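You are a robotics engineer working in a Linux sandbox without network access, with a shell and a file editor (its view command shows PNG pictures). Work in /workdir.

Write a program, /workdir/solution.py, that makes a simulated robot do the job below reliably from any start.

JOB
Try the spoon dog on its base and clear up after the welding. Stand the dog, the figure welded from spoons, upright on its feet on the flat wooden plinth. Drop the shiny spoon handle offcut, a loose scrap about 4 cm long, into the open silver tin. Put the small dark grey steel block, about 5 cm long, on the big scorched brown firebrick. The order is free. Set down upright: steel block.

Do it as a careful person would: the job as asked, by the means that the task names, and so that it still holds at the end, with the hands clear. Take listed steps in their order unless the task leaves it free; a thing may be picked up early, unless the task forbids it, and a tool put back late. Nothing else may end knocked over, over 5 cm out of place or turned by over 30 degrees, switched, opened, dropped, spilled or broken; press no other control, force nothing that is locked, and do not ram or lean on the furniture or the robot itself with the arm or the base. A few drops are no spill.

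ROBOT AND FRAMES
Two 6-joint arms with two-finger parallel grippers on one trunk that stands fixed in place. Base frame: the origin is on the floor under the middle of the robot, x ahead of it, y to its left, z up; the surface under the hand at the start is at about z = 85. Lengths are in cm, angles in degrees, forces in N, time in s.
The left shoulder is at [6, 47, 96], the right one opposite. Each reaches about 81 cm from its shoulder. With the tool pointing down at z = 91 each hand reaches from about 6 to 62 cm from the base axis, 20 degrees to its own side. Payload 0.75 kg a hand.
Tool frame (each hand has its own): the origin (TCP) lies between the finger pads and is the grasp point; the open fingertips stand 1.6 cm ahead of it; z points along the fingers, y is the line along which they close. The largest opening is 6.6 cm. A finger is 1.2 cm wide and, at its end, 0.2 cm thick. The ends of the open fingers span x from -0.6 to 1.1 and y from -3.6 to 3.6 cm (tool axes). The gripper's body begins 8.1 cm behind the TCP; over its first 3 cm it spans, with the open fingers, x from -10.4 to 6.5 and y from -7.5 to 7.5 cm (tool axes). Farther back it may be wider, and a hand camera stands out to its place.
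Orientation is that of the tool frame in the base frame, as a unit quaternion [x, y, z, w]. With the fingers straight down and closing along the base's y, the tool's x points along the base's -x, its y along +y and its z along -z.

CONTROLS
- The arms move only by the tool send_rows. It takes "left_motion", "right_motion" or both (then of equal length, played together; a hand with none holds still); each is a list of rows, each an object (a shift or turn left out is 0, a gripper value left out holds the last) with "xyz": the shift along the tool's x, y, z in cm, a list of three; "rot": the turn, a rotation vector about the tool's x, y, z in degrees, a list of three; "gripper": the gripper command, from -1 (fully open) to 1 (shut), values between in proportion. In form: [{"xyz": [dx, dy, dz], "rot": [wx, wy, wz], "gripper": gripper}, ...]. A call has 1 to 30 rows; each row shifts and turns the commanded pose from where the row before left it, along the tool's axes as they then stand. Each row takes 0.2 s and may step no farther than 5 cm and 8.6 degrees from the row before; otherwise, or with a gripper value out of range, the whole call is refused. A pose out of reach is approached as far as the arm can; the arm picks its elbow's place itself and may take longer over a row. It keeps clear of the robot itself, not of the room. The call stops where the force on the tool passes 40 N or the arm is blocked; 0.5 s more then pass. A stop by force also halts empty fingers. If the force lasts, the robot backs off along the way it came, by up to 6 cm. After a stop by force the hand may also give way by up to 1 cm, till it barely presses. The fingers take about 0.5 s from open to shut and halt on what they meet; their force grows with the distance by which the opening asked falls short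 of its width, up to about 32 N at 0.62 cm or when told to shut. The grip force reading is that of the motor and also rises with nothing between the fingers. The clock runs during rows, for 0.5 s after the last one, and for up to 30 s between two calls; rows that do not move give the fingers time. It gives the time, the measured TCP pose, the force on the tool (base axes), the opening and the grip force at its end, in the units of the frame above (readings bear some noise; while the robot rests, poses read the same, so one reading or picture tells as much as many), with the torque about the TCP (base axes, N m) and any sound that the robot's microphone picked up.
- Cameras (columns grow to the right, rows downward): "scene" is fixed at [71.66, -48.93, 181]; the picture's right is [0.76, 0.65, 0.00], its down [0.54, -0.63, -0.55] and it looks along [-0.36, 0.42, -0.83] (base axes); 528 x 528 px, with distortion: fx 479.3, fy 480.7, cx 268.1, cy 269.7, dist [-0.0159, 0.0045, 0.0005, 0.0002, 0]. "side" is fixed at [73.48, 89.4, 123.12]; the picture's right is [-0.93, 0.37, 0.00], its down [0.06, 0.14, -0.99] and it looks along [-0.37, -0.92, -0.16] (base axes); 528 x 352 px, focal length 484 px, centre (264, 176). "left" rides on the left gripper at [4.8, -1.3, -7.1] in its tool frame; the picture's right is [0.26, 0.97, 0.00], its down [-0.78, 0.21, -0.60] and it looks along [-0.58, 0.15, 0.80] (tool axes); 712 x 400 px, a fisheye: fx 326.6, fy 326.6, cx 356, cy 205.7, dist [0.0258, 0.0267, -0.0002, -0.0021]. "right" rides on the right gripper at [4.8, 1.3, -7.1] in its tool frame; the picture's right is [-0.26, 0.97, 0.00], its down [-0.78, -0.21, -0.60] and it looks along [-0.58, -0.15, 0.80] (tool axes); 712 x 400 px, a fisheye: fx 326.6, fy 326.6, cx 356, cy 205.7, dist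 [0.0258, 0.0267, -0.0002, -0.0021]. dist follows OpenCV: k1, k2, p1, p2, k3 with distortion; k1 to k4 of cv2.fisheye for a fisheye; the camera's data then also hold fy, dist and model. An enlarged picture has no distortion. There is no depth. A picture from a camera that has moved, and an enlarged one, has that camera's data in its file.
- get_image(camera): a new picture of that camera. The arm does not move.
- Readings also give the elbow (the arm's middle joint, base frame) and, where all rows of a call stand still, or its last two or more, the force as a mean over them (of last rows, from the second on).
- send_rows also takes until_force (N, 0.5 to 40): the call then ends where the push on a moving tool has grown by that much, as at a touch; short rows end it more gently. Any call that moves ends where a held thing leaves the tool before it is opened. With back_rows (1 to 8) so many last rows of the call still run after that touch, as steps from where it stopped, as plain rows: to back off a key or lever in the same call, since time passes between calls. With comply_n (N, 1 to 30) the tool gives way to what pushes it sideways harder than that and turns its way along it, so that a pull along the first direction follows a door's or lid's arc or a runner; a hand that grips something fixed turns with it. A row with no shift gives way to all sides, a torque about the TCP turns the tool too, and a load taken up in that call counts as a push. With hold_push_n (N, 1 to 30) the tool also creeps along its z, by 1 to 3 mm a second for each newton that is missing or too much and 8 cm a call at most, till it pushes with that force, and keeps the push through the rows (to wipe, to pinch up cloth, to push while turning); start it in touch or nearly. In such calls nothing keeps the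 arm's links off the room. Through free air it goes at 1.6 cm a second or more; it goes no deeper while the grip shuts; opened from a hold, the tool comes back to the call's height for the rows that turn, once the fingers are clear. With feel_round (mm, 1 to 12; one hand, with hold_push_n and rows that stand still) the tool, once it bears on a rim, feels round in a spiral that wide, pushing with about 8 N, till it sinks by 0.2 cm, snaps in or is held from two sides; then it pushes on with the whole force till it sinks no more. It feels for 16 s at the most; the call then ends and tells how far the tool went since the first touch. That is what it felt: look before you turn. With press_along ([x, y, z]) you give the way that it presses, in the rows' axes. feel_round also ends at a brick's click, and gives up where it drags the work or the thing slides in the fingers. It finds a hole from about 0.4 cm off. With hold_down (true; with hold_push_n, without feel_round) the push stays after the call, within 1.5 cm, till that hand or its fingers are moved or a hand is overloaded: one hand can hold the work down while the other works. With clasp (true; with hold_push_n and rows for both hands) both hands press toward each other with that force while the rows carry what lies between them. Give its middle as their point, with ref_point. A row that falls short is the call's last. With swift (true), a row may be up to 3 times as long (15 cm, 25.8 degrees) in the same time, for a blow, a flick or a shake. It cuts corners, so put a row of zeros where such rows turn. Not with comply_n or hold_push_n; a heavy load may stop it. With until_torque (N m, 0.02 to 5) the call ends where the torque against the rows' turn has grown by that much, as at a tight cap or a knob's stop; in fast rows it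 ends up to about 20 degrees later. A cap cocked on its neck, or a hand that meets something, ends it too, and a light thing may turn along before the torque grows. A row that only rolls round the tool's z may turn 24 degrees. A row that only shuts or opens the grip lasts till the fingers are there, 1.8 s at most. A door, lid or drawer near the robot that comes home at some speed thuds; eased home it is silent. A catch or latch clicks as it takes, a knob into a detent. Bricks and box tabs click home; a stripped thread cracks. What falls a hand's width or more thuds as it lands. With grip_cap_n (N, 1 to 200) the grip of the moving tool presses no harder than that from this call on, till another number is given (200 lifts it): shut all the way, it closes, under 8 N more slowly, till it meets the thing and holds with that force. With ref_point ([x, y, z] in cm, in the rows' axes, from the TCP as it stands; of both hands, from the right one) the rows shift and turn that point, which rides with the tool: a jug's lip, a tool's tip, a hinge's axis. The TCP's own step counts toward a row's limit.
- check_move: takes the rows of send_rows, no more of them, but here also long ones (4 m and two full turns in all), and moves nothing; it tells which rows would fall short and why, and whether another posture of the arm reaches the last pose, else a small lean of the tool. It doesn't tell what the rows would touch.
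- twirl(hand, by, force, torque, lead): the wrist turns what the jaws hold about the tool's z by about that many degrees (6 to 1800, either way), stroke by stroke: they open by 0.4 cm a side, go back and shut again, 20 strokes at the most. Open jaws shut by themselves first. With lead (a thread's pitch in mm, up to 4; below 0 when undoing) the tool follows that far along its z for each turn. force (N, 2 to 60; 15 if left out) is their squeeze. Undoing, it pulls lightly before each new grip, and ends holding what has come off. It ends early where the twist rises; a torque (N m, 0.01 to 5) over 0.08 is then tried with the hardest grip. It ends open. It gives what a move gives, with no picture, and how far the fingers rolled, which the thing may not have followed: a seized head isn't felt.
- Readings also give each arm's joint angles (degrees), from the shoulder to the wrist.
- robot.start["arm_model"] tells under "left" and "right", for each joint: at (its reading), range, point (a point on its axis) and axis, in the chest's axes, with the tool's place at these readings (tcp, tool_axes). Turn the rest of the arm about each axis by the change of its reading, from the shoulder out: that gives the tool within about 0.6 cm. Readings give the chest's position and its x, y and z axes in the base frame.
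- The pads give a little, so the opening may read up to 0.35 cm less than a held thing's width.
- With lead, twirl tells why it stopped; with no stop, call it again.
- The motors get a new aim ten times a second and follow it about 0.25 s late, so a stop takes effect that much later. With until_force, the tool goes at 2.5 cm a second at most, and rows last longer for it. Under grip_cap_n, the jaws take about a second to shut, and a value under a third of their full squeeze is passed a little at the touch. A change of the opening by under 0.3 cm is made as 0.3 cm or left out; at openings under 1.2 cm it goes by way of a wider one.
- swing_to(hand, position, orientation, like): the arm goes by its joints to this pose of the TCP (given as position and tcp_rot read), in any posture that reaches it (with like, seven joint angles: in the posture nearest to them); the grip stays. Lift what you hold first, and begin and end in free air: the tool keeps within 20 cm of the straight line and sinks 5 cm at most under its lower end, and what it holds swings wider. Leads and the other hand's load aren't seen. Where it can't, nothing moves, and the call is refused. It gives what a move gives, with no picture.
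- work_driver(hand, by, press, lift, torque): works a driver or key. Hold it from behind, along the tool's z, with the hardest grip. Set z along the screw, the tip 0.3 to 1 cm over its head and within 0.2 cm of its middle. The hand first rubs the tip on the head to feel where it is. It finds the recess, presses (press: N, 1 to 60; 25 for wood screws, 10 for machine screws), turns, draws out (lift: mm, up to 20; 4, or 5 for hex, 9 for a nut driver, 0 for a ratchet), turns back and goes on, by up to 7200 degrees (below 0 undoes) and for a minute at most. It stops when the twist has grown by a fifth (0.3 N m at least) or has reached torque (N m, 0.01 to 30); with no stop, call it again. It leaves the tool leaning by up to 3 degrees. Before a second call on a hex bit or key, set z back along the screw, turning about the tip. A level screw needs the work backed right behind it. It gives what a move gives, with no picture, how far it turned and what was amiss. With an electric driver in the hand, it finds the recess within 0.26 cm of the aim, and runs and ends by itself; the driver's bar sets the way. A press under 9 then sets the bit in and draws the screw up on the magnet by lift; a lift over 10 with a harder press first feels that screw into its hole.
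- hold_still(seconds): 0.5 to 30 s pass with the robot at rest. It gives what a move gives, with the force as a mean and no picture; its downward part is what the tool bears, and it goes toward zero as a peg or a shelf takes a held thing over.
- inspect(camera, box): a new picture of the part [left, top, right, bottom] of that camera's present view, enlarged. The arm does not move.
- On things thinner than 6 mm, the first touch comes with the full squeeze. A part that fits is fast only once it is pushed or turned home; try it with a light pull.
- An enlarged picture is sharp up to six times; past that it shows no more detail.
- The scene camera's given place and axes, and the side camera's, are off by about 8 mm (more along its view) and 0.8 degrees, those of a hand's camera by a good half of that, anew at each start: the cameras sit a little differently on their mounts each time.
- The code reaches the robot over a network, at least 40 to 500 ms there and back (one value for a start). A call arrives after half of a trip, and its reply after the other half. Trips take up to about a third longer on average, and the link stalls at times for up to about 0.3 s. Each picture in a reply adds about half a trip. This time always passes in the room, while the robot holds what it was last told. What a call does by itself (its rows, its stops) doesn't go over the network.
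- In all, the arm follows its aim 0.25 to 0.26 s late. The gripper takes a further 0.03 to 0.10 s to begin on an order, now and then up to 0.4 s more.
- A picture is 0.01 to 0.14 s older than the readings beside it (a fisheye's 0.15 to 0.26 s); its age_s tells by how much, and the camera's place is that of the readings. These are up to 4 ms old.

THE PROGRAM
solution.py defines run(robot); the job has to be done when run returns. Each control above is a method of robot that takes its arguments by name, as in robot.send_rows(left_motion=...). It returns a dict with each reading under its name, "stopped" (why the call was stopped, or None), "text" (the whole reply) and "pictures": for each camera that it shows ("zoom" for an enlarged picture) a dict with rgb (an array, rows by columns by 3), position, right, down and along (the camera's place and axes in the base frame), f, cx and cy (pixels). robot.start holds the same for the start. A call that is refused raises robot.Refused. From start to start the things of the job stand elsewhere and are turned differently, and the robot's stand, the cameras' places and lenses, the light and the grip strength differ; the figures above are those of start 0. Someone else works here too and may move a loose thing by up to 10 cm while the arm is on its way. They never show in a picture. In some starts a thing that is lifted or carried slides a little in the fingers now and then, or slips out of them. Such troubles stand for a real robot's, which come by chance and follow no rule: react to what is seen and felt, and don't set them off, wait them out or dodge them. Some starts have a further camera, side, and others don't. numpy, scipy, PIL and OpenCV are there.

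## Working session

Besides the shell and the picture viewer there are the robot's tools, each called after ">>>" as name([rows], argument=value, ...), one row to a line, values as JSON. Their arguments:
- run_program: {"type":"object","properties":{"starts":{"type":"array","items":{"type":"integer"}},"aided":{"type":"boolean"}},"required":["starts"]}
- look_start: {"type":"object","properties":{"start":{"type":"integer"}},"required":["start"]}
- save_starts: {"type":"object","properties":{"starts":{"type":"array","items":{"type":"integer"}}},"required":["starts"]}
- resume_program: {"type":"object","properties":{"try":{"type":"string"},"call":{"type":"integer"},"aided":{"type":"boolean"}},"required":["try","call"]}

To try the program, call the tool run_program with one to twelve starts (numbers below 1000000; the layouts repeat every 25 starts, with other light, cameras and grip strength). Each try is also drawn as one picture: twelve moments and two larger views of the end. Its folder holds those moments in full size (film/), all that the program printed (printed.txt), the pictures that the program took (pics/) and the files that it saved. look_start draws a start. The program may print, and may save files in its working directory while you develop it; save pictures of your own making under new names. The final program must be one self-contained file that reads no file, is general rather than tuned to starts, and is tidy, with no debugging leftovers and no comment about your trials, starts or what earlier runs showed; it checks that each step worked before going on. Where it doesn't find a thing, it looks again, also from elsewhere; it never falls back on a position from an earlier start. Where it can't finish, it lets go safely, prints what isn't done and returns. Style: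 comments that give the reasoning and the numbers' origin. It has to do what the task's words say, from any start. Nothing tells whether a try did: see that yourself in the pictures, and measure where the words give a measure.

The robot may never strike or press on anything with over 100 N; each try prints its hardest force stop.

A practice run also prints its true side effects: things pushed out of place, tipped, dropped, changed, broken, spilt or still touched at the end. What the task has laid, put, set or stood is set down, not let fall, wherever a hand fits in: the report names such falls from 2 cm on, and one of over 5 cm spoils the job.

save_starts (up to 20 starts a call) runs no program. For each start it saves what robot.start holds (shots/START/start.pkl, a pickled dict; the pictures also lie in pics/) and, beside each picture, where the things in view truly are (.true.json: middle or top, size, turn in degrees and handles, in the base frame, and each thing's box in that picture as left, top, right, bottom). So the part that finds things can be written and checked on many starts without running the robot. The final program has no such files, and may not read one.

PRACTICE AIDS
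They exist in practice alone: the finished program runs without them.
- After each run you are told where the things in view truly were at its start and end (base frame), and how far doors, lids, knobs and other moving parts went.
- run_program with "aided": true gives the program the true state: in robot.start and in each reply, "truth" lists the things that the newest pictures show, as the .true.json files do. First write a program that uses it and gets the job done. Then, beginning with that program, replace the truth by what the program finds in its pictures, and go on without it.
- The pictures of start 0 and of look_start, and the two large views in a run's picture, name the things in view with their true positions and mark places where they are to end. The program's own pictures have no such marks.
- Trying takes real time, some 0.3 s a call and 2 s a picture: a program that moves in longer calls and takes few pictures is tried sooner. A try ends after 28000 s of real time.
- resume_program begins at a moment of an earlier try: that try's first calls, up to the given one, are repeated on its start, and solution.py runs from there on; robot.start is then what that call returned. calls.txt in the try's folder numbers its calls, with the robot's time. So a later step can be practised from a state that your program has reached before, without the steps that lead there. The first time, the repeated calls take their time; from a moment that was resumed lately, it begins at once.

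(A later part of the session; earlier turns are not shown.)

```bash
cd /workdir && cat src/a_geometry.py src/b_shapes.py
```

```text
import copy
from collections import namedtuple
from itertools import product

import cv2
import numpy as np
from scipy.spatial import ConvexHull, cKDTree
from scipy.spatial.transform import Rotation

# ------------------------------------------------------------------ geometry
# Lengths are in cm. A pose is a 4 x 4 matrix. A "twist" is a small shift and a
# small turn (rotation vector, radians) along the base's axes.

X, Y, Z = np.eye(3)


def unit(v):
    return v / np.linalg.norm(v, axis=-1, keepdims=True).clip(1e-9)


def turn(axis, degrees):
    return cv2.Rodrigues(np.radians(degrees) * np.asarray(axis, float))[0]


def pose(position=(0, 0, 0), axes=np.eye(3)):
    T = np.eye(4)
    T[:3, :3], T[:3, 3] = axes, position
    return T


def shifted(T, shift):
    return pose(T[:3, 3] + shift, T[:3, :3])


def apply(T, points):
    return np.asarray(points, float) @ T[:3, :3].T + T[:3, 3]


def inverse(T):
    return np.linalg.inv(T)


def heading(T):
    return np.degrees(np.arctan2(T[1, 0], T[0, 0]))


def lean(T):
    return np.degrees(np.arccos(min(T[2, 2], 1)))


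def twisted(T, twist):
    """The pose T, turned about its own origin and shifted."""
    return pose(T[:3, 3] + twist[:3], cv2.Rodrigues(np.array(twist[3:], float))[0] @ T[:3, :3])


def twist_between(A, B):
    """The twist that takes pose A to pose B."""
    return np.r_[B[:3, 3] - A[:3, 3], Rotation.from_matrix(B[:3, :3] @ A[:3, :3].T).as_rotvec()]


def apart(A, B):
    """Distance (cm) and angle (degrees) between two poses."""
    twist = twist_between(A, B)
    return np.linalg.norm(twist[:3]), np.degrees(np.linalg.norm(twist[3:]))


def line(A, B, step=1.0, degrees=3.0):
    """Poses along the straight way from A (left out) to B."""
    distance, angle = apart(A, B)
    count = int(max(1, np.ceil(distance / step), np.ceil(angle / degrees)))
    twist = twist_between(A, B)
    return [twisted(A, twist * (k + 1) / count) for k in range(count)]


class View:
    """A picture and its camera; frame is the camera's pose (right, down, along)."""

    def __init__(self, picture):
        self.rgb = np.ascontiguousarray(picture["rgb"])
        u, _, vt = np.linalg.svd(np.column_stack([picture[k] for k in ("right", "down", "along")]))
        self.frame = pose(picture["position"], u @ vt)
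        self.focal = np.array([picture["f"], picture.get("fy", picture["f"])], float)
        self.centre = np.array([picture["cx"], picture["cy"]], float)
        self.lens = picture.get("model")
        self.dist = np.array(picture.get("dist", np.zeros(5)), float)
        # The tone has two channels, brightness and warmth (red over blue). In logarithms a
        # contrast is the same in light and in shade; the 30 keeps the grain of the blacks
        # from counting. Warmth is faint and grainy, so it is doubled and smoothed more.
        logs = np.log(self.rgb.astype(np.float32) + 30)
        self.tone = np.dstack([cv2.GaussianBlur(logs.mean(2), (0, 0), 0.7),
                               cv2.GaussianBlur(2 * (logs[..., 0] - logs[..., 2]), (0, 0), 1.3)])
        self.open = np.ones(self.rgb.shape[:2], np.uint8)  # 0 where the robot hides the room
        self.shrunk = {}

    @property
    def eye(self):
        return self.frame[:3, 3]

    def at(self, frame):
        """The same picture, taken from a corrected place."""
        other = copy.copy(self)
        other.frame = frame
        return other

    def without(self, hulls, margin=2):
        """The same picture, with convex bodies (each a set of points) counted as unseen."""
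        other = copy.copy(self)
        hidden = np.zeros_like(self.open)
        for points in hulls:
            cv2.fillConvexPoly(hidden, cv2.convexHull(self.project(points).astype(np.int32)), 1)
        other.open = self.open & (1 - cv2.dilate(hidden, np.ones((2 * margin + 1,) * 2)))
        return other

    def project(self, points):
        q = (np.asarray(points, float) - self.eye) @ self.frame[:3, :3]
        k = self.dist
        if self.lens == "fisheye":
            r = np.hypot(q[..., 0], q[..., 1]) + 1e-9
            angle = np.arctan2(r, q[..., 2])
            a2 = np.minimum(angle, 1.5) ** 2
            xy = q[..., :2] * (angle * (1 + a2 * (k[0] + a2 * (k[1] + a2 * (k[2] + a2 * k[3])))) / r)[..., None]
        else:
            xy = q[..., :2] / np.maximum(q[..., 2:], 1e-3)
            if self.lens == "radial":
                x, y = xy[..., 0], xy[..., 1]
                r2 = np.minimum(x * x + y * y, 1.5)
                gain = 1 + r2 * (k[0] + r2 * (k[1] + r2 * k[4]))
                xy = np.stack([x * gain + 2 * k[2] * x * y + k[3] * (r2 + 2 * x * x),
                               y * gain + 2 * k[3] * x * y + k[2] * (r2 + 2 * y * y)], -1)
        return (xy * self.focal + self.centre).clip(-1e4, 1e4)

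    def sample(self, image, uv):
        """Values of a picture-sized array at the pixels uv (0 outside the picture)."""
        flat = uv.reshape(-1, uv.shape[-2], 2).astype(np.float32)
        values = cv2.remap(image, flat[..., 0], flat[..., 1], cv2.INTER_LINEAR)
        return values.reshape(uv.shape[:-1] + image.shape[2:])

    def shows(self, uv):
        height, width = self.open.shape
        within = (uv > 4).all(-1) & (uv[..., 0] < width - 5) & (uv[..., 1] < height - 5)
        return within & (self.sample(self.open, uv) > 0)

# -------------------------------------------------------------------- shapes
# Shapes and sizes were measured in enlarged pictures; where a thing stands is always
# looked up anew. A shape's frame has its origin under its middle, x along its length.
# An edge is a row of nine numbers: a point, its direction, and a face's normal (the
# edge shows where that face does; zero for an edge that shows from everywhere).

BENCH, PLATE_TOP = 85.0, 87.0  # the welding plate is 2 cm thick


def outline(corners, step, closed=False, facing=(0, 0, 0)):
    """Edges about step apart along a chain of points."""
    P = np.asarray(corners, float)
    P = np.vstack([P, P[:1]]) if closed else P
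    run = np.r_[0, np.cumsum(np.linalg.norm(np.diff(P, axis=0), axis=1))]
    count = max(1, int(round(run[-1] / step)))
    at = (np.arange(count) + 0.5) * run[-1] / count
    i = np.searchsorted(run, at) - 1
    along = unit(P[i + 1] - P[i])
    return np.hstack([P[i] + along * (at - run[i])[:, None], along, np.tile(facing, (count, 1))])


def oval(heel, tip, across, egg=0.0):
    """The rim of a spoon's bowl, which narrows toward the tip; with egg = 0 an ellipse."""
    heel, tip, a = np.array(heel), np.array(tip), np.linspace(0, 2 * np.pi, 72, endpoint=False)
    return (heel + tip) / 2 + np.outer(np.cos(a), tip - heel) / 2 + np.outer(np.sin(a) * (1 - egg * np.cos(a)), across)


def ring(x, y, z, radius):
    return oval((x - radius, y, z), (x + radius, y, z), (0, radius, 0))


def strip(nodes, step):
    """Both edges of a flat handle given by nodes (x, y, z, half width along y)."""
    nodes = np.array(nodes, float)
    return np.vstack([outline(nodes[:, :3] + side * nodes[:, 3:] * Y, step) for side in (-1, 1)])


def mirrored(edges):
    return np.vstack([edges, edges * np.tile([1, -1, 1], edges.shape[1] // 3)])


def rectangle(length, width):
    return np.array([(-1, -1), (1, -1), (1, 1), (-1, 1)]) * [length / 2, width / 2]


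def prism(corners, height, step):
    """The edges of a slab with these corners (anticlockwise)."""
    foot = np.c_[corners, np.zeros(len(corners))]
    edges = []
    for a, b in zip(foot, np.roll(foot, -1, 0)):
        out = unit(np.cross(b - a, Z))
        edges += [outline([a + height * Z, b + height * Z], step), outline([a, b], step, facing=out)]
        edges += [outline([c, c + height * Z], 2 * step, facing=out) for c in (a, b)]
    return np.vstack(edges)


def depth_in(corners, points):
    """How far inside the corners' convex hull the points lie, seen from above."""
    hull = cv2.convexHull(np.asarray(corners)[:, :2].astype(np.float32))[:, 0]
    inward = unit(np.roll(hull, -1, 0) - hull)[:, ::-1] * [-1, 1]
    return (np.asarray(points)[..., :2] @ inward.T - (hull * inward).sum(1)).min(-1)


def filled(corners, z, step):
    """Points all over a convex polygon."""
    P = np.asarray(corners, float)[:, :2]
    grid = np.stack(np.meshgrid(*[np.arange(a + step / 2, b, step) for a, b in zip(P.min(0), P.max(0))]), -1)
    inner = grid.reshape(-1, 2)[depth_in(P, grid.reshape(-1, 2)) > 0]
    return np.c_[inner, np.full(len(inner), z)]


def border(corners, z, margin, step):
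    """Points round a polygon, margin outside it (inside it for a negative margin)."""
    edges = outline(np.c_[corners, np.full(len(corners), z)], step, closed=True)
    return edges[:, :3] + margin * np.cross(edges[:, 3:6], Z)


def carried(T, edges):
    return np.hstack([apply(T, edges[:, :3]), edges[:, 3:6] @ T[:3, :3].T, edges[:, 6:] @ T[:3, :3].T])


class Shape:
    """What a thing looks like and what room it takes.

    parts: convex sets of points that together make up the thing.
    cell: the grid of the search. headings: the range in which to seek.
    enough: the score from which a match is believed.
    cue: a quality in which the thing differs from what is round it, by how much, and
    from which height up.
    """

    def __init__(self, name, edges, parts, cell, headings, enough, cue=None):
        self.name, self.edges, self.parts = name, edges, parts
        self.cell, self.headings, self.enough, self.cue = cell, headings, enough, cue
        corners = np.vstack(parts)
        self.radius, self.height = np.hypot(*corners[:, :2].T).max(), corners[:, 2].max()
        self.footprint = cv2.convexHull(corners[:, :2].astype(np.float32))[:, 0].astype(float)
        self.body = np.vstack([edges[:, :3]] + [filled(p, p[:, 2].max(), 1.0) for p in parts])
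        # Any long edge in the room matches one side of a small thing, but it runs on past the ends.
        length, width = self.footprint.max(0)
        self.beyond = [outline([(end * (length + 0.5), y, z), (end * (length + 2.5), y, z)], 0.3)
                       for end in (-1, 1) for y in np.linspace(-width, width, 5) for z in (0, self.height)
                       if self.radius < 4]


def slab(name, corners, height, cell, headings, enough, cue):
    solid = np.vstack([np.c_[corners, np.full(len(corners), z)] for z in (0, height)])
    return Shape(name, prism(corners, height, 2.5 * cell), [solid], cell, headings, enough, cue)


def dome(rim, bulge):
    return np.vstack([rim[::4], (rim[::4] + rim.mean(0)) / 2 + bulge])


def lengths(nodes):
    """The straight lengths of a handle, as parts."""
    ends = [np.array([(x, y - w, z), (x, y + w, z)]) for x, y, z, w in nodes]
    return [np.vstack(pair) for pair in zip(ends, ends[1:])]


# The dog stands on the rims of two spoon bowls; head and ears are three more.
FOOT = oval((-8.6, 3.0, 0), (-1.79, 3.22, 0), (0.27, 2.04, 0), 0.16)
HEAD = oval((4.89, 0, 11.74), (12.13, 0, 11.14), (0, 2.13, 0), 0.17)
EAR = oval((5.83, 1.28, 12.35), (5.21, 2.53, 16.75), (0.07, 1.36, -0.38), 0.23)
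LEG = [(-8.76, 2.65, 0.44, 0.28), (-10.12, 2.41, 2.31, 0.15), (-7.37, 1.61, 7.96, 0.67),
       (-8.76, 1.17, 10.72, 0.81), (-9.39, 1.01, 12.04, 0.42)]
BACK = [(-8.75, 0, 10.59, 0.38), (-7.67, 0, 10.58, 0.67), (-3.07, 0, 10.11, 0.42),
        (2.46, 0, 9.43, 0.24), (3.74, 0, 10.23, 0.29), (4.76, 0, 11.77, 0.28)]
TAIL = [(-9.62, 0, 10.71, 0.13), (-10.96, 0, 12.46, 0.2), (-11.69, 0, 14.43, 0.49),
        (-11.93, 0, 16.63, 0.84), (-12.04, 0, 18.24, 0.54)]
DOG = Shape("spoon dog",
            np.vstack([mirrored(np.vstack([outline(FOOT, 0.6, True), outline(EAR, 0.6, True), strip(LEG, 0.6)])),
                       outline(HEAD, 0.6, True), strip(BACK, 0.6), strip(TAIL, 0.6)]),
            [part * [1, side, 1] for part in [dome(FOOT, 0.9 * Z), dome(EAR, -0.6 * X)] + lengths(LEG)
             for side in (-1, 1)] + [dome(HEAD, 0.9 * Z)] + lengths(BACK) + lengths(TAIL),
            cell=0.25, headings=(0, 360), enough=0.33)

# The offcut is an arch on its two ends. It glints all over, with plain metal round it.
ARCH = [(-2.18, 0, 0.03, 0.24), (-1.3, 0, 0.66, 0.53), (-0.3, 0, 0.99, 0.57), (1, 0, 0.68, 0.5), (2.1, 0, 0.2, 0.34)]
OFFCUT = Shape("offcut",
               np.vstack([strip(ARCH, 0.22)] + [outline([(x, -w, z), (x, w, z)], 0.22) for x, _, z, w in ARCH[::4]]),
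               [np.vstack(lengths(ARCH))], cell=0.12, headings=(0, 360), enough=0.5, cue=("busy", 0.4, 0))

BLOCK = slab("steel block", rectangle(5, 2), 2.4, 0.15, (0, 180), 0.44, ("dark", 0.5, 0))
PLINTH = slab("plinth", rectangle(26, 13), 2.5, 0.35, (0, 180), 0.72, ("warm", 0.8, 0))
BRICK = slab("firebrick", [(-12.24, -1.97), (7.56, -9.42), (12.86, 4.5), (-0.27, 9.54)], 2.87,
             0.35, (0, 360), 0.4, ("warm", 0.25, 2.8))

TIN_RADIUS, TIN_HEIGHT = 5.0, 11.5
TIN = Shape("tin", outline(ring(0, 0, TIN_HEIGHT, TIN_RADIUS - 0.1), 0.6, True),
            [np.vstack([ring(0, 0, z, TIN_RADIUS)[::3] for z in (0, TIN_HEIGHT)])],
            cell=0.25, headings=(0, 1), enough=0.55)

# The plate's frame lies in its top. It has eight bolt holes and lies about square to the robot.
PLATE_CORNERS = rectangle(30.9, 57.4)
HOLES = [(x, y) for x in (-13.95, 13.8) for y in (-23.33, -8.0, 6.5, 20.6)]
PLATE = Shape("welding plate",
              np.vstack([outline(ring(x, y, 0, 0.8), 0.45, True) for x, y in HOLES]
                        + [prism(PLATE_CORNERS, 2, 1.3) - [0, 0, 2, 0, 0, 0, 0, 0, 0]]),
              [np.c_[PLATE_CORNERS, np.zeros(4)]], cell=0.25, headings=(-20, 20), enough=0.35)


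def finger_edges(gap):
    """The fingers' outline as a hand camera sees it: tip, inner and outer edge (tool frame)."""
    one = np.vstack([outline([(0.88, 0, 1.62), (-0.08, 0, 1.62)], 0.14),
                     outline([(-0.08, 0, 1.62), (-1.76, 0.46, -3)], 0.2),
                     outline([(0.88, 0.2, 1.62), (1.6, 1.75, -2)], 0.17)])
    one[:, 1] += gap / 2
    return mirrored(one)


def finger_parts(gap):
    """Each finger as two convex parts, a wedge and the knuckle on its camera side."""
    wedge = [(x, y, 1.62) for x in (-0.08, 0.88) for y in (0, 0.2)]
    wedge += [(x, y, -7) for x in (-3.2, 2.6) for y in (0.85, 3.9)]
    knuckle = np.vstack([oval((1.0, y, -5.4), (3.45, y, -5.4), (0, 0, 1.25))[::6] for y in (0.65, 2.8)])
    knuckle = np.vstack([knuckle, [(1.9, 0.55, -3.6), (1.9, 2.6, -3.6)]])
    return [(part + gap / 2 * Y) * [1, side, 1] for part in (np.array(wedge), knuckle) for side in (-1, 1)]
```

```bash
cd /workdir && cat src/c_vision.py src/d_arm.py
```

```text
# -------------------------------------------------------------------- vision


def faces(view, edges):
    return ((view.eye - edges[:, :3]) * edges[:, 6:]).sum(1) >= 0


def fit_edges(scene, guess, spread, reach, finest=0.06):
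    """Adjust the numbers x until the model edges lie on edges in the pictures.

    scene(x) gives pairs of a view and edges. The edge strength is sampled across each
    model edge, up to reach cm away, and a narrowing window picks what counts, so that
    glints and shadows pull little. spread says how far x may be from the guess.
    """
    guess, spread = np.asarray(guess, float), np.asarray(spread, float)
    x = guess.copy()
    for span in np.geomspace(reach, max(4 * finest, reach / 4), 3):
        across = np.linspace(-span, span, 41 if span < 0.6 else 61)
        nudged = [scene(x + 1e-3 * e) for e in np.eye(len(x))]
        slopes, strengths = [], []
        for k, (view, edges) in enumerate(scene(x)):
            uv = view.project(edges[:, :3])
            along = unit(view.project(edges[:, :3] + 0.01 * edges[:, 3:6]) - uv)
            normal = along[:, ::-1] * [-1, 1]
            per_cm = view.focal[0] / np.linalg.norm(edges[:, :3] - view.eye, axis=1)
            slopes.append(np.stack([((n[k][0].project(n[k][1][:, :3]) - uv) * normal).sum(1) / per_cm / 1e-3
                                    for n in nudged], 1))
            spots = uv[:, None] + normal[:, None] * (across * per_cm[:, None])[..., None]
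            step = sum(view.sample(view.tone, spots + (a * along + normal)[:, None])
                       - view.sample(view.tone, spots + (a * along - normal)[:, None]) for a in (-2, 0, 2))
            step = np.linalg.norm(step, axis=-1) / 3
            # A step of 0.12 (12 %) stands clear of grain and mottle; more adds little.
            strength = step ** 2 / (step ** 2 + 0.12 ** 2) * np.sqrt(step + 0.05)
            strengths.append(strength * view.shows(spots) * faces(view, edges)[:, None])
        J, strength, change = np.vstack(slopes), np.vstack(strengths), np.zeros(len(x))
        for width in np.geomspace(span / 2, max(finest, span / 8), 12):
            window = np.exp(-0.5 * ((across - (J @ change)[:, None]) / width) ** 2)
            pull = window * strength
            support = pull.sum(1) / window.sum(1).clip(1e-6)
            aim = (pull * across).sum(1) / pull.sum(1).clip(1e-9)
            weight = support / (support + 0.03) / (2 * width) ** 2
            change = np.linalg.solve(J.T @ (J * weight[:, None]) + np.diag(spread ** -2.0),
                                     J.T @ (weight * aim) + (guess - x) / spread ** 2)
        x = x + change
    return x


def edge_field(tone, faint=0.12):
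    """Edge strength (0 to 1) as a complex number at twice the angle of the edge's normal."""
    slope = cv2.Sobel(tone, cv2.CV_32F, 1, 0, scale=0.25) + 1j * cv2.Sobel(tone, cv2.CV_32F, 0, 1, scale=0.25)
    square = (slope * slope).sum(2)
    return (square / (np.abs(square) + faint ** 2)).astype(np.complex64)


def quality(name, tone):
    if name == "dark":
        return -tone[..., 0]
    if name == "warm":
        return np.ascontiguousarray(tone[..., 1])
    return cv2.GaussianBlur(np.abs(edge_field(tone, 0.25)), (0, 0), 1.5)


def search(shape, views, floor, spots, count):
    """The likeliest poses of a shape that stands at height floor, on one of the spots.

    The pictures are redrawn as seen from straight above at each height at which the
    shape has level edges; there every place and heading can be scored by shifting.
    The spots are points 1 cm apart.
    """
    cell, low = shape.cell, spots[:, :2].min(0) - 0.5
    pad = int((shape.radius + 3) / cell)
    size = ((spots[:, :2].max(0) + 0.5 - low) / cell).astype(int) + 1
    xs, ys = (low[k] + cell * np.arange(-pad, size[k] + pad) for k in (0, 1))
    grid = np.stack(np.broadcast_arrays(xs, ys[:, None], floor), -1)

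    near = cKDTree(spots[:, :2]).query(grid[..., :2], p=np.inf, distance_upper_bound=0.6)[0] < 1

    def from_above(z, measure):
        total, weight = 0, np.zeros(grid.shape[:2], np.float32)
        for view in views:
            uv = view.project(grid + z * Z)
            shown = cv2.erode(view.shows(uv).astype(np.uint8), np.ones((3, 3))) > 0
            if shown.any():
                values = measure(view.sample(view.tone, uv))
                if not np.iscomplexobj(values):  # each camera has its own brightness and cast
                    values = values - np.median(values[shown & near] if (shown & near).any() else values[shown])
                total, weight = total + values * shown, weight + shown
        return total / np.maximum(weight, 1)

    def gathered(fields, points):
        total = np.zeros(size[::-1], np.float32)
        for field, (i, j) in zip(fields, np.round(points[:, :2] / cell).astype(int) + pad):
            total += field[j:j + size[1], i:i + size[0]]
        return total / len(points)

    edges = shape.edges[np.abs(shape.edges[:, 5]) < 0.65]
    levels = np.round(edges[:, 2] / (2.5 * cell))
    responses = {}
    for level in set(levels):
        field = from_above(edges[levels == level, 2].mean(), edge_field)
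        responses[level] = [cv2.GaussianBlur(-(field * np.exp(-1j * k * np.pi / 4)).real.astype(np.float32),
                                             (0, 0), 0.8) for k in range(8)]
    if shape.cue:
        name, contrast, lowest = shape.cue
        # A solid covers its own footprint at every height; beside it, one height shows past it.
        cover = np.tanh(np.minimum(*(from_above(z, lambda tone: quality(name, tone))
                                     for z in (lowest, shape.height))) / contrast)
        inner, outer = (border(shape.footprint, 0, k * cell, 6 * cell) for k in (-3, 4))

    best, best_turn = np.full(size[::-1], -1.0), np.zeros(size[::-1])
    sight = views[-1].eye - spots.mean(0)
    for angle in np.arange(*shape.headings, np.degrees(2 * cell / shape.radius)):
        T = pose(axes=turn(Z, angle))
        E = carried(T, edges)
        shown = E[:, 6:] @ sight >= 0
        ways = np.round(np.arctan2(E[:, 4], E[:, 3]) * 8 / np.pi).astype(int) % 8
        score = gathered([responses[level][k] for level, k in zip(levels[shown], ways[shown])], E[shown])
        if shape.cue:
            score += 0.7 * (gathered([cover] * len(inner), apply(T, inner))
                            - gathered([cover] * len(outer), apply(T, outer)))
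        best_turn[score > best] = angle
        best = np.maximum(best, score)
    best[~near[pad:-pad, pad:-pad]] = -2
    found = []
    for _ in range(count):
        j, i = np.unravel_index(best.argmax(), best.shape)
        found.append(pose((low[0] + i * cell, low[1] + j * cell, floor), turn(Z, best_turn[j, i])))
        cv2.circle(best, (int(i), int(j)), 8, -2.0, -1)
    return found


def score(shape, views, T):
    """How well the pictures show the shape at the pose T: about 0 for not at all, 1 at best."""
    edges, total, seen = carried(T, shape.edges), 0.0, 0.0
    for view in views:
        uv = view.project(edges[:, :3])
        shown = view.shows(uv) & faces(view, edges)
        if shown.sum() < 5:
            continue
        # The picture is judged at about the coarseness of the shape's own grid.
        per_cell = shape.cell * view.focal[0] / np.linalg.norm(T[:3, 3] - view.eye)
        shrink = 2 ** min(0, np.round(3 * np.log2(1.5 / per_cell)) / 3)
        if shrink not in view.shrunk:
            tone = cv2.resize(view.tone, None, fx=shrink, fy=shrink, interpolation=cv2.INTER_AREA)
            view.shrunk[shrink] = tone, edge_field(tone)[..., None].view(np.float32)
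        tone, field = view.shrunk[shrink]

        def agreement(E):
            at = view.project(E[..., :3])
            along = unit(view.project(E[..., :3] + 0.01 * E[..., 3:6]) - at) @ [1, 1j]
            return -(view.sample(field, (at + 0.5) * shrink - 0.5) @ [1, 1j] * along.conj() ** 2).real

        value = agreement(edges)[shown].mean()
        if shape.cue:
            name, contrast, lowest = shape.cue
            corners = shape.parts[0][shape.parts[0][:, 2] >= lowest]
            hull = cv2.convexHull(view.project(apply(T, corners)).astype(np.float32))[:, 0]
            rims = [border(hull, 0, k * per_cell, 2 * per_cell)[:, :2] for k in (-2, 5)]
            rims = [rim[view.shows(rim)] for rim in rims]
            if all(len(rim) for rim in rims):
                on, off = (view.sample(quality(name, tone), (rim + 0.5) * shrink - 0.5) for rim in rims)
                value = (value + 0.7 * np.tanh(2 * (on[:, None] - off) / contrast).mean()) / 1.7
        if shape.beyond:
            runs = np.array([carried(T, run) for run in shape.beyond])
            ends = (agreement(runs) * view.shows(view.project(runs[..., :3]))).mean(1).reshape(2, -1).max(1)
            value -= 0.5 * (ends - 0.3).clip(0).mean()
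        share = shown.sum() / faces(view, edges).sum()
        total, seen = total + value * share, seen + share
    return total / max(seen, 0.7)  # what is mostly hidden cannot score in full


def settle(shape, views, T, spread=(1, 1, 0.03, 1e-3, 1e-3, 0.2), reach=None):
    """The pose near T that fits the pictures best; by default the thing stays level."""
    x = fit_edges(lambda x: [(view, carried(twisted(T, x), shape.edges)) for view in views],
                  np.zeros(6), spread, reach or 3 * shape.cell)
    return twisted(T, x)


class Bench:
    """The welding plate and the bench round it, as a map of their stains and scratches.

    The fixed camera draws the map. Matching a hand picture with it tells where that
    hand really is, which the motors' readings do only to a centimetre and some degrees.
    """

    CELL = 0.1

    def __init__(self, plate):
        self.plate = plate
        self.corners = apply(plate, PLATE.parts[0])
        self.rear = self.corners[:, 0].min() - 0.5  # the bench ends just behind the plate
        self.low = np.array([self.rear, plate[1, 3] - 55])
        xs, ys = (self.low[k] + np.arange(0, extent, self.CELL) for k, extent in enumerate((62, 110)))
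        self.grid = np.stack(np.broadcast_arrays(xs, ys[:, None], 0.0), -1)
        self.grid[..., 2] = self.height(self.grid)
        self.marks = self.known = None

    def height(self, points):
        return np.where(depth_in(self.corners, points) > 0, PLATE_TOP, BENCH)

    def texture(self, view, grid):
        """Marks between 1 and 6 mm in size as seen from above, and where they are seen."""
        uv = view.project(grid)
        shown = view.shows(uv).astype(np.float32)
        grey = view.sample(view.tone, uv)[..., 0] * shown
        fine, coarse = (cv2.GaussianBlur(grey, (0, 0), s) / cv2.GaussianBlur(shown, (0, 0), s).clip(1e-3)
                        for s in (0.8, 6))
        return np.tanh((fine - coarse) / 0.12) * shown, shown

    def draw(self, views):
        marks, shown = np.sum([self.texture(view, self.grid) for view in views], 0)
        self.marks, self.known = marks / shown.clip(1), shown.clip(0, 1)

    def matches(self, view, half, reach):
        """Points of the map, the pixels at which the view shows them, and how alike they look."""
        h, r = int(half / self.CELL), int(reach / self.CELL)
        foot = ((view.eye[:2] - self.low) / self.CELL).astype(int)
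        span = int(min(1.6 * (view.eye[2] - PLATE_TOP) + 8, 45) / self.CELL)  # beyond, the view is too flat
        window = tuple(slice(max(0, c - span), max(1, c + span)) for c in foot[::-1])
        grid, marks, known = self.grid[window], self.marks[window], self.known[window]
        seen, shown = (np.pad(a, r) for a in self.texture(view, grid))
        seen += np.random.default_rng(0).normal(0, 0.01, seen.shape).astype(np.float32)  # no flat patch may match
        found = []
        for i in range(h, marks.shape[0] - h, h):
            for j in range(h, marks.shape[1] - h, h):
                patch, area = np.s_[i - h:i + h + 1, j - h:j + h + 1], np.s_[i - h:i + h + 2 * r + 1, j - h:j + h + 2 * r + 1]
                if known[patch].mean() < 0.75 or shown[area].mean() < 0.5:
                    continue
                m = cv2.matchTemplate(seen[area], marks[patch], cv2.TM_CCOEFF_NORMED)
                _, top, _, (u, v) = cv2.minMaxLoc(m)
                if top > 0.35 and 0 < u < 2 * r and 0 < v < 2 * r:
                    shift = [at - r + (b - a) / (4 * top - 2 * a - 2 * b + 1e-9)
                             for at, a, b in ((u, m[v, u - 1], m[v, u + 1]), (v, m[v - 1, u], m[v + 1, u]))]
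                    found.append(np.r_[grid[i, j], grid[i, j] + np.r_[shift, 0] * self.CELL, top])
        found = np.array(found).reshape(-1, 7)
        return found[:, :3], view.project(found[:, 3:6]), found[:, 6]

    def locate(self, view, mount, tool, doubt):
        """The tool's true pose and its covariance, from a guess with covariance doubt; or None."""
        def camera(x):
            return view.at(twisted(tool, x) @ mount)

        x, prior, dice = np.zeros(6), np.linalg.inv(doubt), np.random.default_rng(0)
        wide = np.clip(4 * np.sqrt(doubt[0, 0] + doubt[1, 1] + 25 ** 2 * np.trace(doubt[3:, 3:])), 2, 7)
        for half, reach, slack in ((2.0, wide, 0.4), (1.6, 1.5, 0.2), (1.3, 0.6, 0.1)):
            points, pixels, alike = self.matches(camera(x), half, reach)
            if len(points) < 8:
                return None
            per_cm = view.focal[0] / np.linalg.norm(points - camera(x).eye, axis=1, keepdims=True)

            def misses(x):
                miss = (camera(x).project(points) - pixels) / per_cm
                return miss, np.stack([((camera(x + 1e-4 * e).project(points) - pixels) / per_cm - miss) / 1e-4
                                       for e in np.eye(6)], -1)

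            if reach == wide:  # many matches are wrong at first: try threes, keep the one most agree with
                miss, J = misses(x)
                trials = []
                for _ in range(500):
                    three = dice.choice(len(points), 3, replace=False, p=alike ** 3 / (alike ** 3).sum())
                    A = J[three].reshape(6, 6) / 0.25
                    trials.append(np.linalg.solve(A.T @ A + prior, -A.T @ miss[three].ravel() / 0.25))
                x = max(trials, key=lambda d: alike @ np.exp(-((miss + J @ d) ** 2).sum(1) / (2 * slack ** 2))
                        - 0.1 * d @ prior @ d)
            for _ in range(8):
                miss, J = misses(x)
                weight = (alike / (1 + (miss ** 2).sum(1) / slack ** 2) / slack) ** 2
                H = np.einsum("n,nai,naj->ij", weight, J, J) + prior
                x = x - np.linalg.solve(H, np.einsum("n,nai,na->i", weight, J, miss) + prior @ x)
        agreeing = (np.linalg.norm(miss, axis=1) < 1.5 * slack).sum()
        self.debug = agreeing, len(points)
        return (twisted(tool, x), np.linalg.inv(H)) if agreeing >= max(12, 0.4 * len(points)) else None



# ---------------------------------------------------------------------- arms
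# Link lengths and the elbow's set-off are those of robot.start["arm_model"].

UPPER_ARM, FOREARM, HAND, SET_OFF = 30.58, 30.0, 20.0, 11.23
FULL_GAP = 6.6
TOOL_AXES = np.column_stack([-Z, Y, X])  # the tool's axes in those of the last link
DOWN = np.column_stack([-X, Y, -Z])


def forward(shoulder, q):
    """Tool pose, and a point on and the axis of each joint, at the angles q (degrees)."""
    swing = turn(Z, q[0])
    elbow = shoulder + swing @ turn(Y, q[1] + SET_OFF) @ Z * UPPER_ARM
    fore = swing @ turn(Y, q[1] + q[2] - 90)
    wrist = elbow + fore[:, 0] * FOREARM
    rolled = fore @ turn(X, q[3])
    last = rolled @ turn(Y, q[4]) @ turn(X, q[5])
    points = np.array([shoulder, shoulder, elbow, wrist, wrist, wrist])
    axes = np.array([Z, swing[:, 1], swing[:, 1], fore[:, 0], rolled[:, 1], last[:, 0]])
    return pose(wrist + last[:, 0] * HAND, last @ TOOL_AXES), points, axes


def joint_angles(shoulder, T):
    """The elbow-up posture for a tool pose, or for many; out of reach, the arm is left straight."""
    d = T[..., :3, 3] - HAND * T[..., :3, 2] - shoulder
    span = np.linalg.norm(d, axis=-1)
    upper, fore = (np.arccos(np.clip((a * a + span * span - b * b) / (2 * a * span), -1, 1))
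                   for a, b in ((UPPER_ARM, FOREARM), (FOREARM, UPPER_ARM)))
    swing, lean = np.arctan2(d[..., 1], d[..., 0]), np.arccos(d[..., 2] / span)
    side = np.stack([-np.sin(swing), np.cos(swing), 0 * swing], -1)
    ahead = np.sin(lean + fore)[..., None] * np.cross(side, Z) + np.cos(lean + fore)[..., None] * Z
    M = np.stack([ahead, side, np.cross(ahead, side)], -2) @ T[..., :3, :3] @ TOOL_AXES.T
    q = [swing, lean - upper, upper + fore, np.arctan2(M[..., 1, 0], -M[..., 2, 0]),
         np.arccos(M[..., 0, 0].clip(-1, 1)), np.arctan2(M[..., 0, 1], M[..., 0, 2])]
    return np.degrees(np.stack(q, -1)) + [0, -SET_OFF, SET_OFF, 0, 0, 0]


def joint_twists(shoulder, q):
    """Columns: the tool's twist per radian of each joint."""
    T, points, axes = forward(shoulder, q)
    return np.hstack([np.cross(axes, T[:3, 3] - points), axes]).T


def pointing(azimuth, tilt):
    """Tool axes: fingers down, swung out toward the azimuth by tilt, closing level."""
    return turn(Z, azimuth) @ turn(Y, -tilt) @ DOWN


class Arm:
    """One arm, moved in the room's frame.

    The tool lies off its readings much as if each joint were read a few degrees wrong.
    Each hand picture that matches the bench measures that error; the offsets of the
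    joints, and of the arm's foot in the room, are fitted to those measurements, with most
    weight on the ones made in a like posture.
    """

    OFFSETS = np.r_[np.radians([1.5, 2, 2, 3, 3, 3]), 1.8, 1.8, 0.4]  # their likely size
    # The joints' ranges less a margin. Under 32 degrees the elbow is nearly straight, and
    # under 15 the wrist's two rolls line up and would have to spin.
    LOWEST, HIGHEST = np.array([(-115, 115), (-70, 62), (32, 160), (-160, 160), (15, 119), (-166, 166)]).T
    # Degrees by which each joint stays behind its order, fitted to small moves to and fro and
    # cut by a tenth against overshoot. The shoulder's share, and its sag, grow per cm of reach.
    STICK = np.array([0.1, 0.23, 0.34, 0.12, 0.2, 0.15])
    STICK_MORE, SAG = np.outer([0.0145, 0.033], np.eye(6)[1])

    def __init__(self, robot, side):
        self.robot, self.side, self.sign = robot, side, 1 if side == "left" else -1
        self.shoulder = np.array([6.0, 47.0 * self.sign, 96.0])
        self.foot = self.shoulder  # the shoulder in the room's frame
        self.home = pose((24, 47 * self.sign, 114), DOWN)
        self.measured = []
        self.ways = np.zeros(6)  # the sense in which each joint last moved
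        self.note(robot.start)
        self.order, self.bearing = self.read, None  # bearing: where the tool would be if nothing held it up
        self.mount = self.find_mount(View(robot.start["pictures"][side]))

    def note(self, reply):
        self.read = pose(reply[self.side + "_position"],
                         Rotation.from_quat(reply[self.side + "_tcp_rot"]).as_matrix())
        self.gap, self.squeeze = reply[self.side + "_finger_gap"], reply[self.side + "_grip_force"]

    def find_mount(self, view):
        """The camera's pose in the tool frame. It sits up to 1 cm off; the fingers show how."""
        x, told = np.zeros(6), inverse(self.read) @ view.frame
        for reach, finest in ((1.0, 0.2), (0.4, 0.025)):
            x = fit_edges(lambda x: [(view.at(twisted(told, x)), finger_edges(self.gap))],
                          x, [0.4] * 3 + [0.008] * 3, reach, finest)
        return twisted(told, x)

    def error(self, read):
        """The twist from a read pose to the true one, its covariance, and the fitted offsets."""
        q = joint_angles(self.shoulder, read)
        H, b = np.diag(self.OFFSETS ** -2.0), np.zeros(9)
        for then, A, twist, doubt in self.measured:
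            # Play and sag: a fifth of a degree a joint on the spot, more in other postures.
            loose = np.radians(0.2 + 0.012 * np.linalg.norm(q - then)) * A[:, :6]
            weighted = np.linalg.solve(doubt + loose @ loose.T + 1e-3 * A[:, 6:] @ A[:, 6:].T, A).T
            H, b = H + weighted @ A, b + weighted @ twist
        A, offsets = self.slopes(q), np.linalg.solve(H, b)
        return A @ offsets, A @ np.linalg.solve(H, A.T), offsets

    def slopes(self, q):
        return np.hstack([joint_twists(self.shoulder, q), np.eye(6, 3)])

    @property
    def tool(self):
        return twisted(self.read, self.error(self.read)[0])

    def reading_for(self, T):
        read = T
        for _ in range(3):
            read = twisted(T, -self.error(read)[0])
        return read

    def posture(self, T):
        return joint_angles(self.foot, T)

    def slack(self, T):
        """Degrees left to the nearest joint limit at the tool pose (or poses) T."""
        q = self.posture(T)
        return np.minimum(q - self.LOWEST, self.HIGHEST - q).min(-1)

    def send(self, rows, **options):
        """Play the rows. Two still rows at the end let the arm, 0.25 s late, come to rest."""
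        rows = rows + [{}, {}]
        for first in range(0, len(rows), 30):
            reply = self.robot.send_rows(**{self.side + "_motion": rows[first:first + 30]}, **options)
            self.note(reply)
            self.reply = reply
            if reply["stopped"] or "out of reach" in reply["text"]:
                return False
        return True

    def aim(self, q):
        """The pose to order so that the joints, moving their present ways, stop at the angles q."""
        reach = np.hypot(*(forward(self.shoulder, q)[1][3] - self.shoulder)[:2])
        return forward(self.shoulder, q + self.ways * (self.STICK + reach * self.STICK_MORE) - reach * self.SAG)[0]

    def steps(self, order):
        """The rows that take the ordered pose on to a new one."""
        rows = []
        for step in line(self.order, order, 4.9, 8.4):
            twist, self.order = twist_between(np.eye(4), inverse(self.order) @ step), step
            rows.append({"xyz": twist[:3].tolist(), "rot": np.degrees(twist[3:]).tolist()})
        return rows

    def follow(self, poses, pace=3.0):
        """Move through the poses at pace cm a row. False if the arm was stopped.

        Rows are steps of the ordered pose. In free air that is ahead of the tool by what the
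        joints stick and sag; while the tool bears on something it has to be remembered.
        """
        read, rows = self.bearing if self.bearing is not None else self.read, []
        q = joint_angles(self.shoulder, read)
        self.order, self.bearing = self.aim(q), None
        for T in poses:
            for read in line(read, self.reading_for(T), pace, min(7.0, 2.5 * pace)):
                q, before = joint_angles(self.shoulder, read), q
                self.ways = np.clip(self.ways + (q - before) / 0.04, -1, 1)
                rows += self.steps(self.aim(q))
        return self.send(rows)

    def move(self, T, within=0.3, pace=2.0, tries=4):
        """Go straight to T, and on by what friction in the joints leaves over."""
        for _ in range(tries):
            if not self.follow([T], pace):
                return False
            distance, angle = apart(self.tool, T)
            if distance < within and angle < 8 * within:
                break
        return True

    def press(self, T, force):
        """Go to T, and sink on from there until the tool bears on something with that force.

        Friction swamps the force readings, but the soft joints are a spring: 14 N a cm at
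        45 cm from the shoulder, stiffer nearer in. So the force shows as staying behind.
        """
        depth = max(0.3, force / 14 * (np.hypot(*(T[:3, 3] - self.foot)[:2]) / 45) ** 2)
        for _ in range(3):
            self.follow([shifted(T, -depth * Z)], 0.15)
            self.bearing = self.reading_for(shifted(T, -depth * Z))
            short = self.tool[2, 3] - T[2, 3]
            if short > -0.25 * depth:
                break
            T = shifted(T, short * Z)

    def relax(self):
        """Stop pressing: order the pose that the tool has. Friction then keeps the joints still."""
        self.ways, self.bearing = np.zeros(6), None
        self.send(self.steps(self.aim(joint_angles(self.shoulder, self.read))))

    def open_to(self, gap):
        self.send([{"gripper": float(np.clip(1 - 2 * gap / FULL_GAP, -1, 1))}, {}])

    def shut(self):
        """Shut in one go: orders in small steps leave the grip slack."""
        self.send([{"gripper": 1}, {}])

    @property
    def holding(self):
        """Empty fingers shut to 0; the thinnest thing, the dog's back, leaves 0.2 cm."""
        return self.gap > 0.1 and self.squeeze > 8

    def look(self, bench):
        """A hand picture, placed in the room."""
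        view = View(self.robot.get_image(camera=self.side)["pictures"][self.side]).at(self.mount)
        view = view.without(finger_parts(self.gap), margin=5)
        rows, columns = np.indices(view.open.shape)
        view.open[np.hypot(columns - view.centre[0], rows - view.centre[1]) > 365] = 0  # the lens's dark corners
        twist, doubt, _ = self.error(self.read)
        tool = twisted(self.read, twist)
        found = bench.locate(view, self.mount, tool, doubt + np.diag([0.4] * 3 + [0.02] * 3) ** 2)
        self.debug = tool, found
        if found:
            tool, doubt = found
            q = joint_angles(self.shoulder, self.read)
            self.measured.append((q, self.slopes(q), twist_between(self.read, tool), doubt))
            self.foot = self.shoulder + self.error(self.read)[2][6:]
        return view.at(tool @ self.mount)
```

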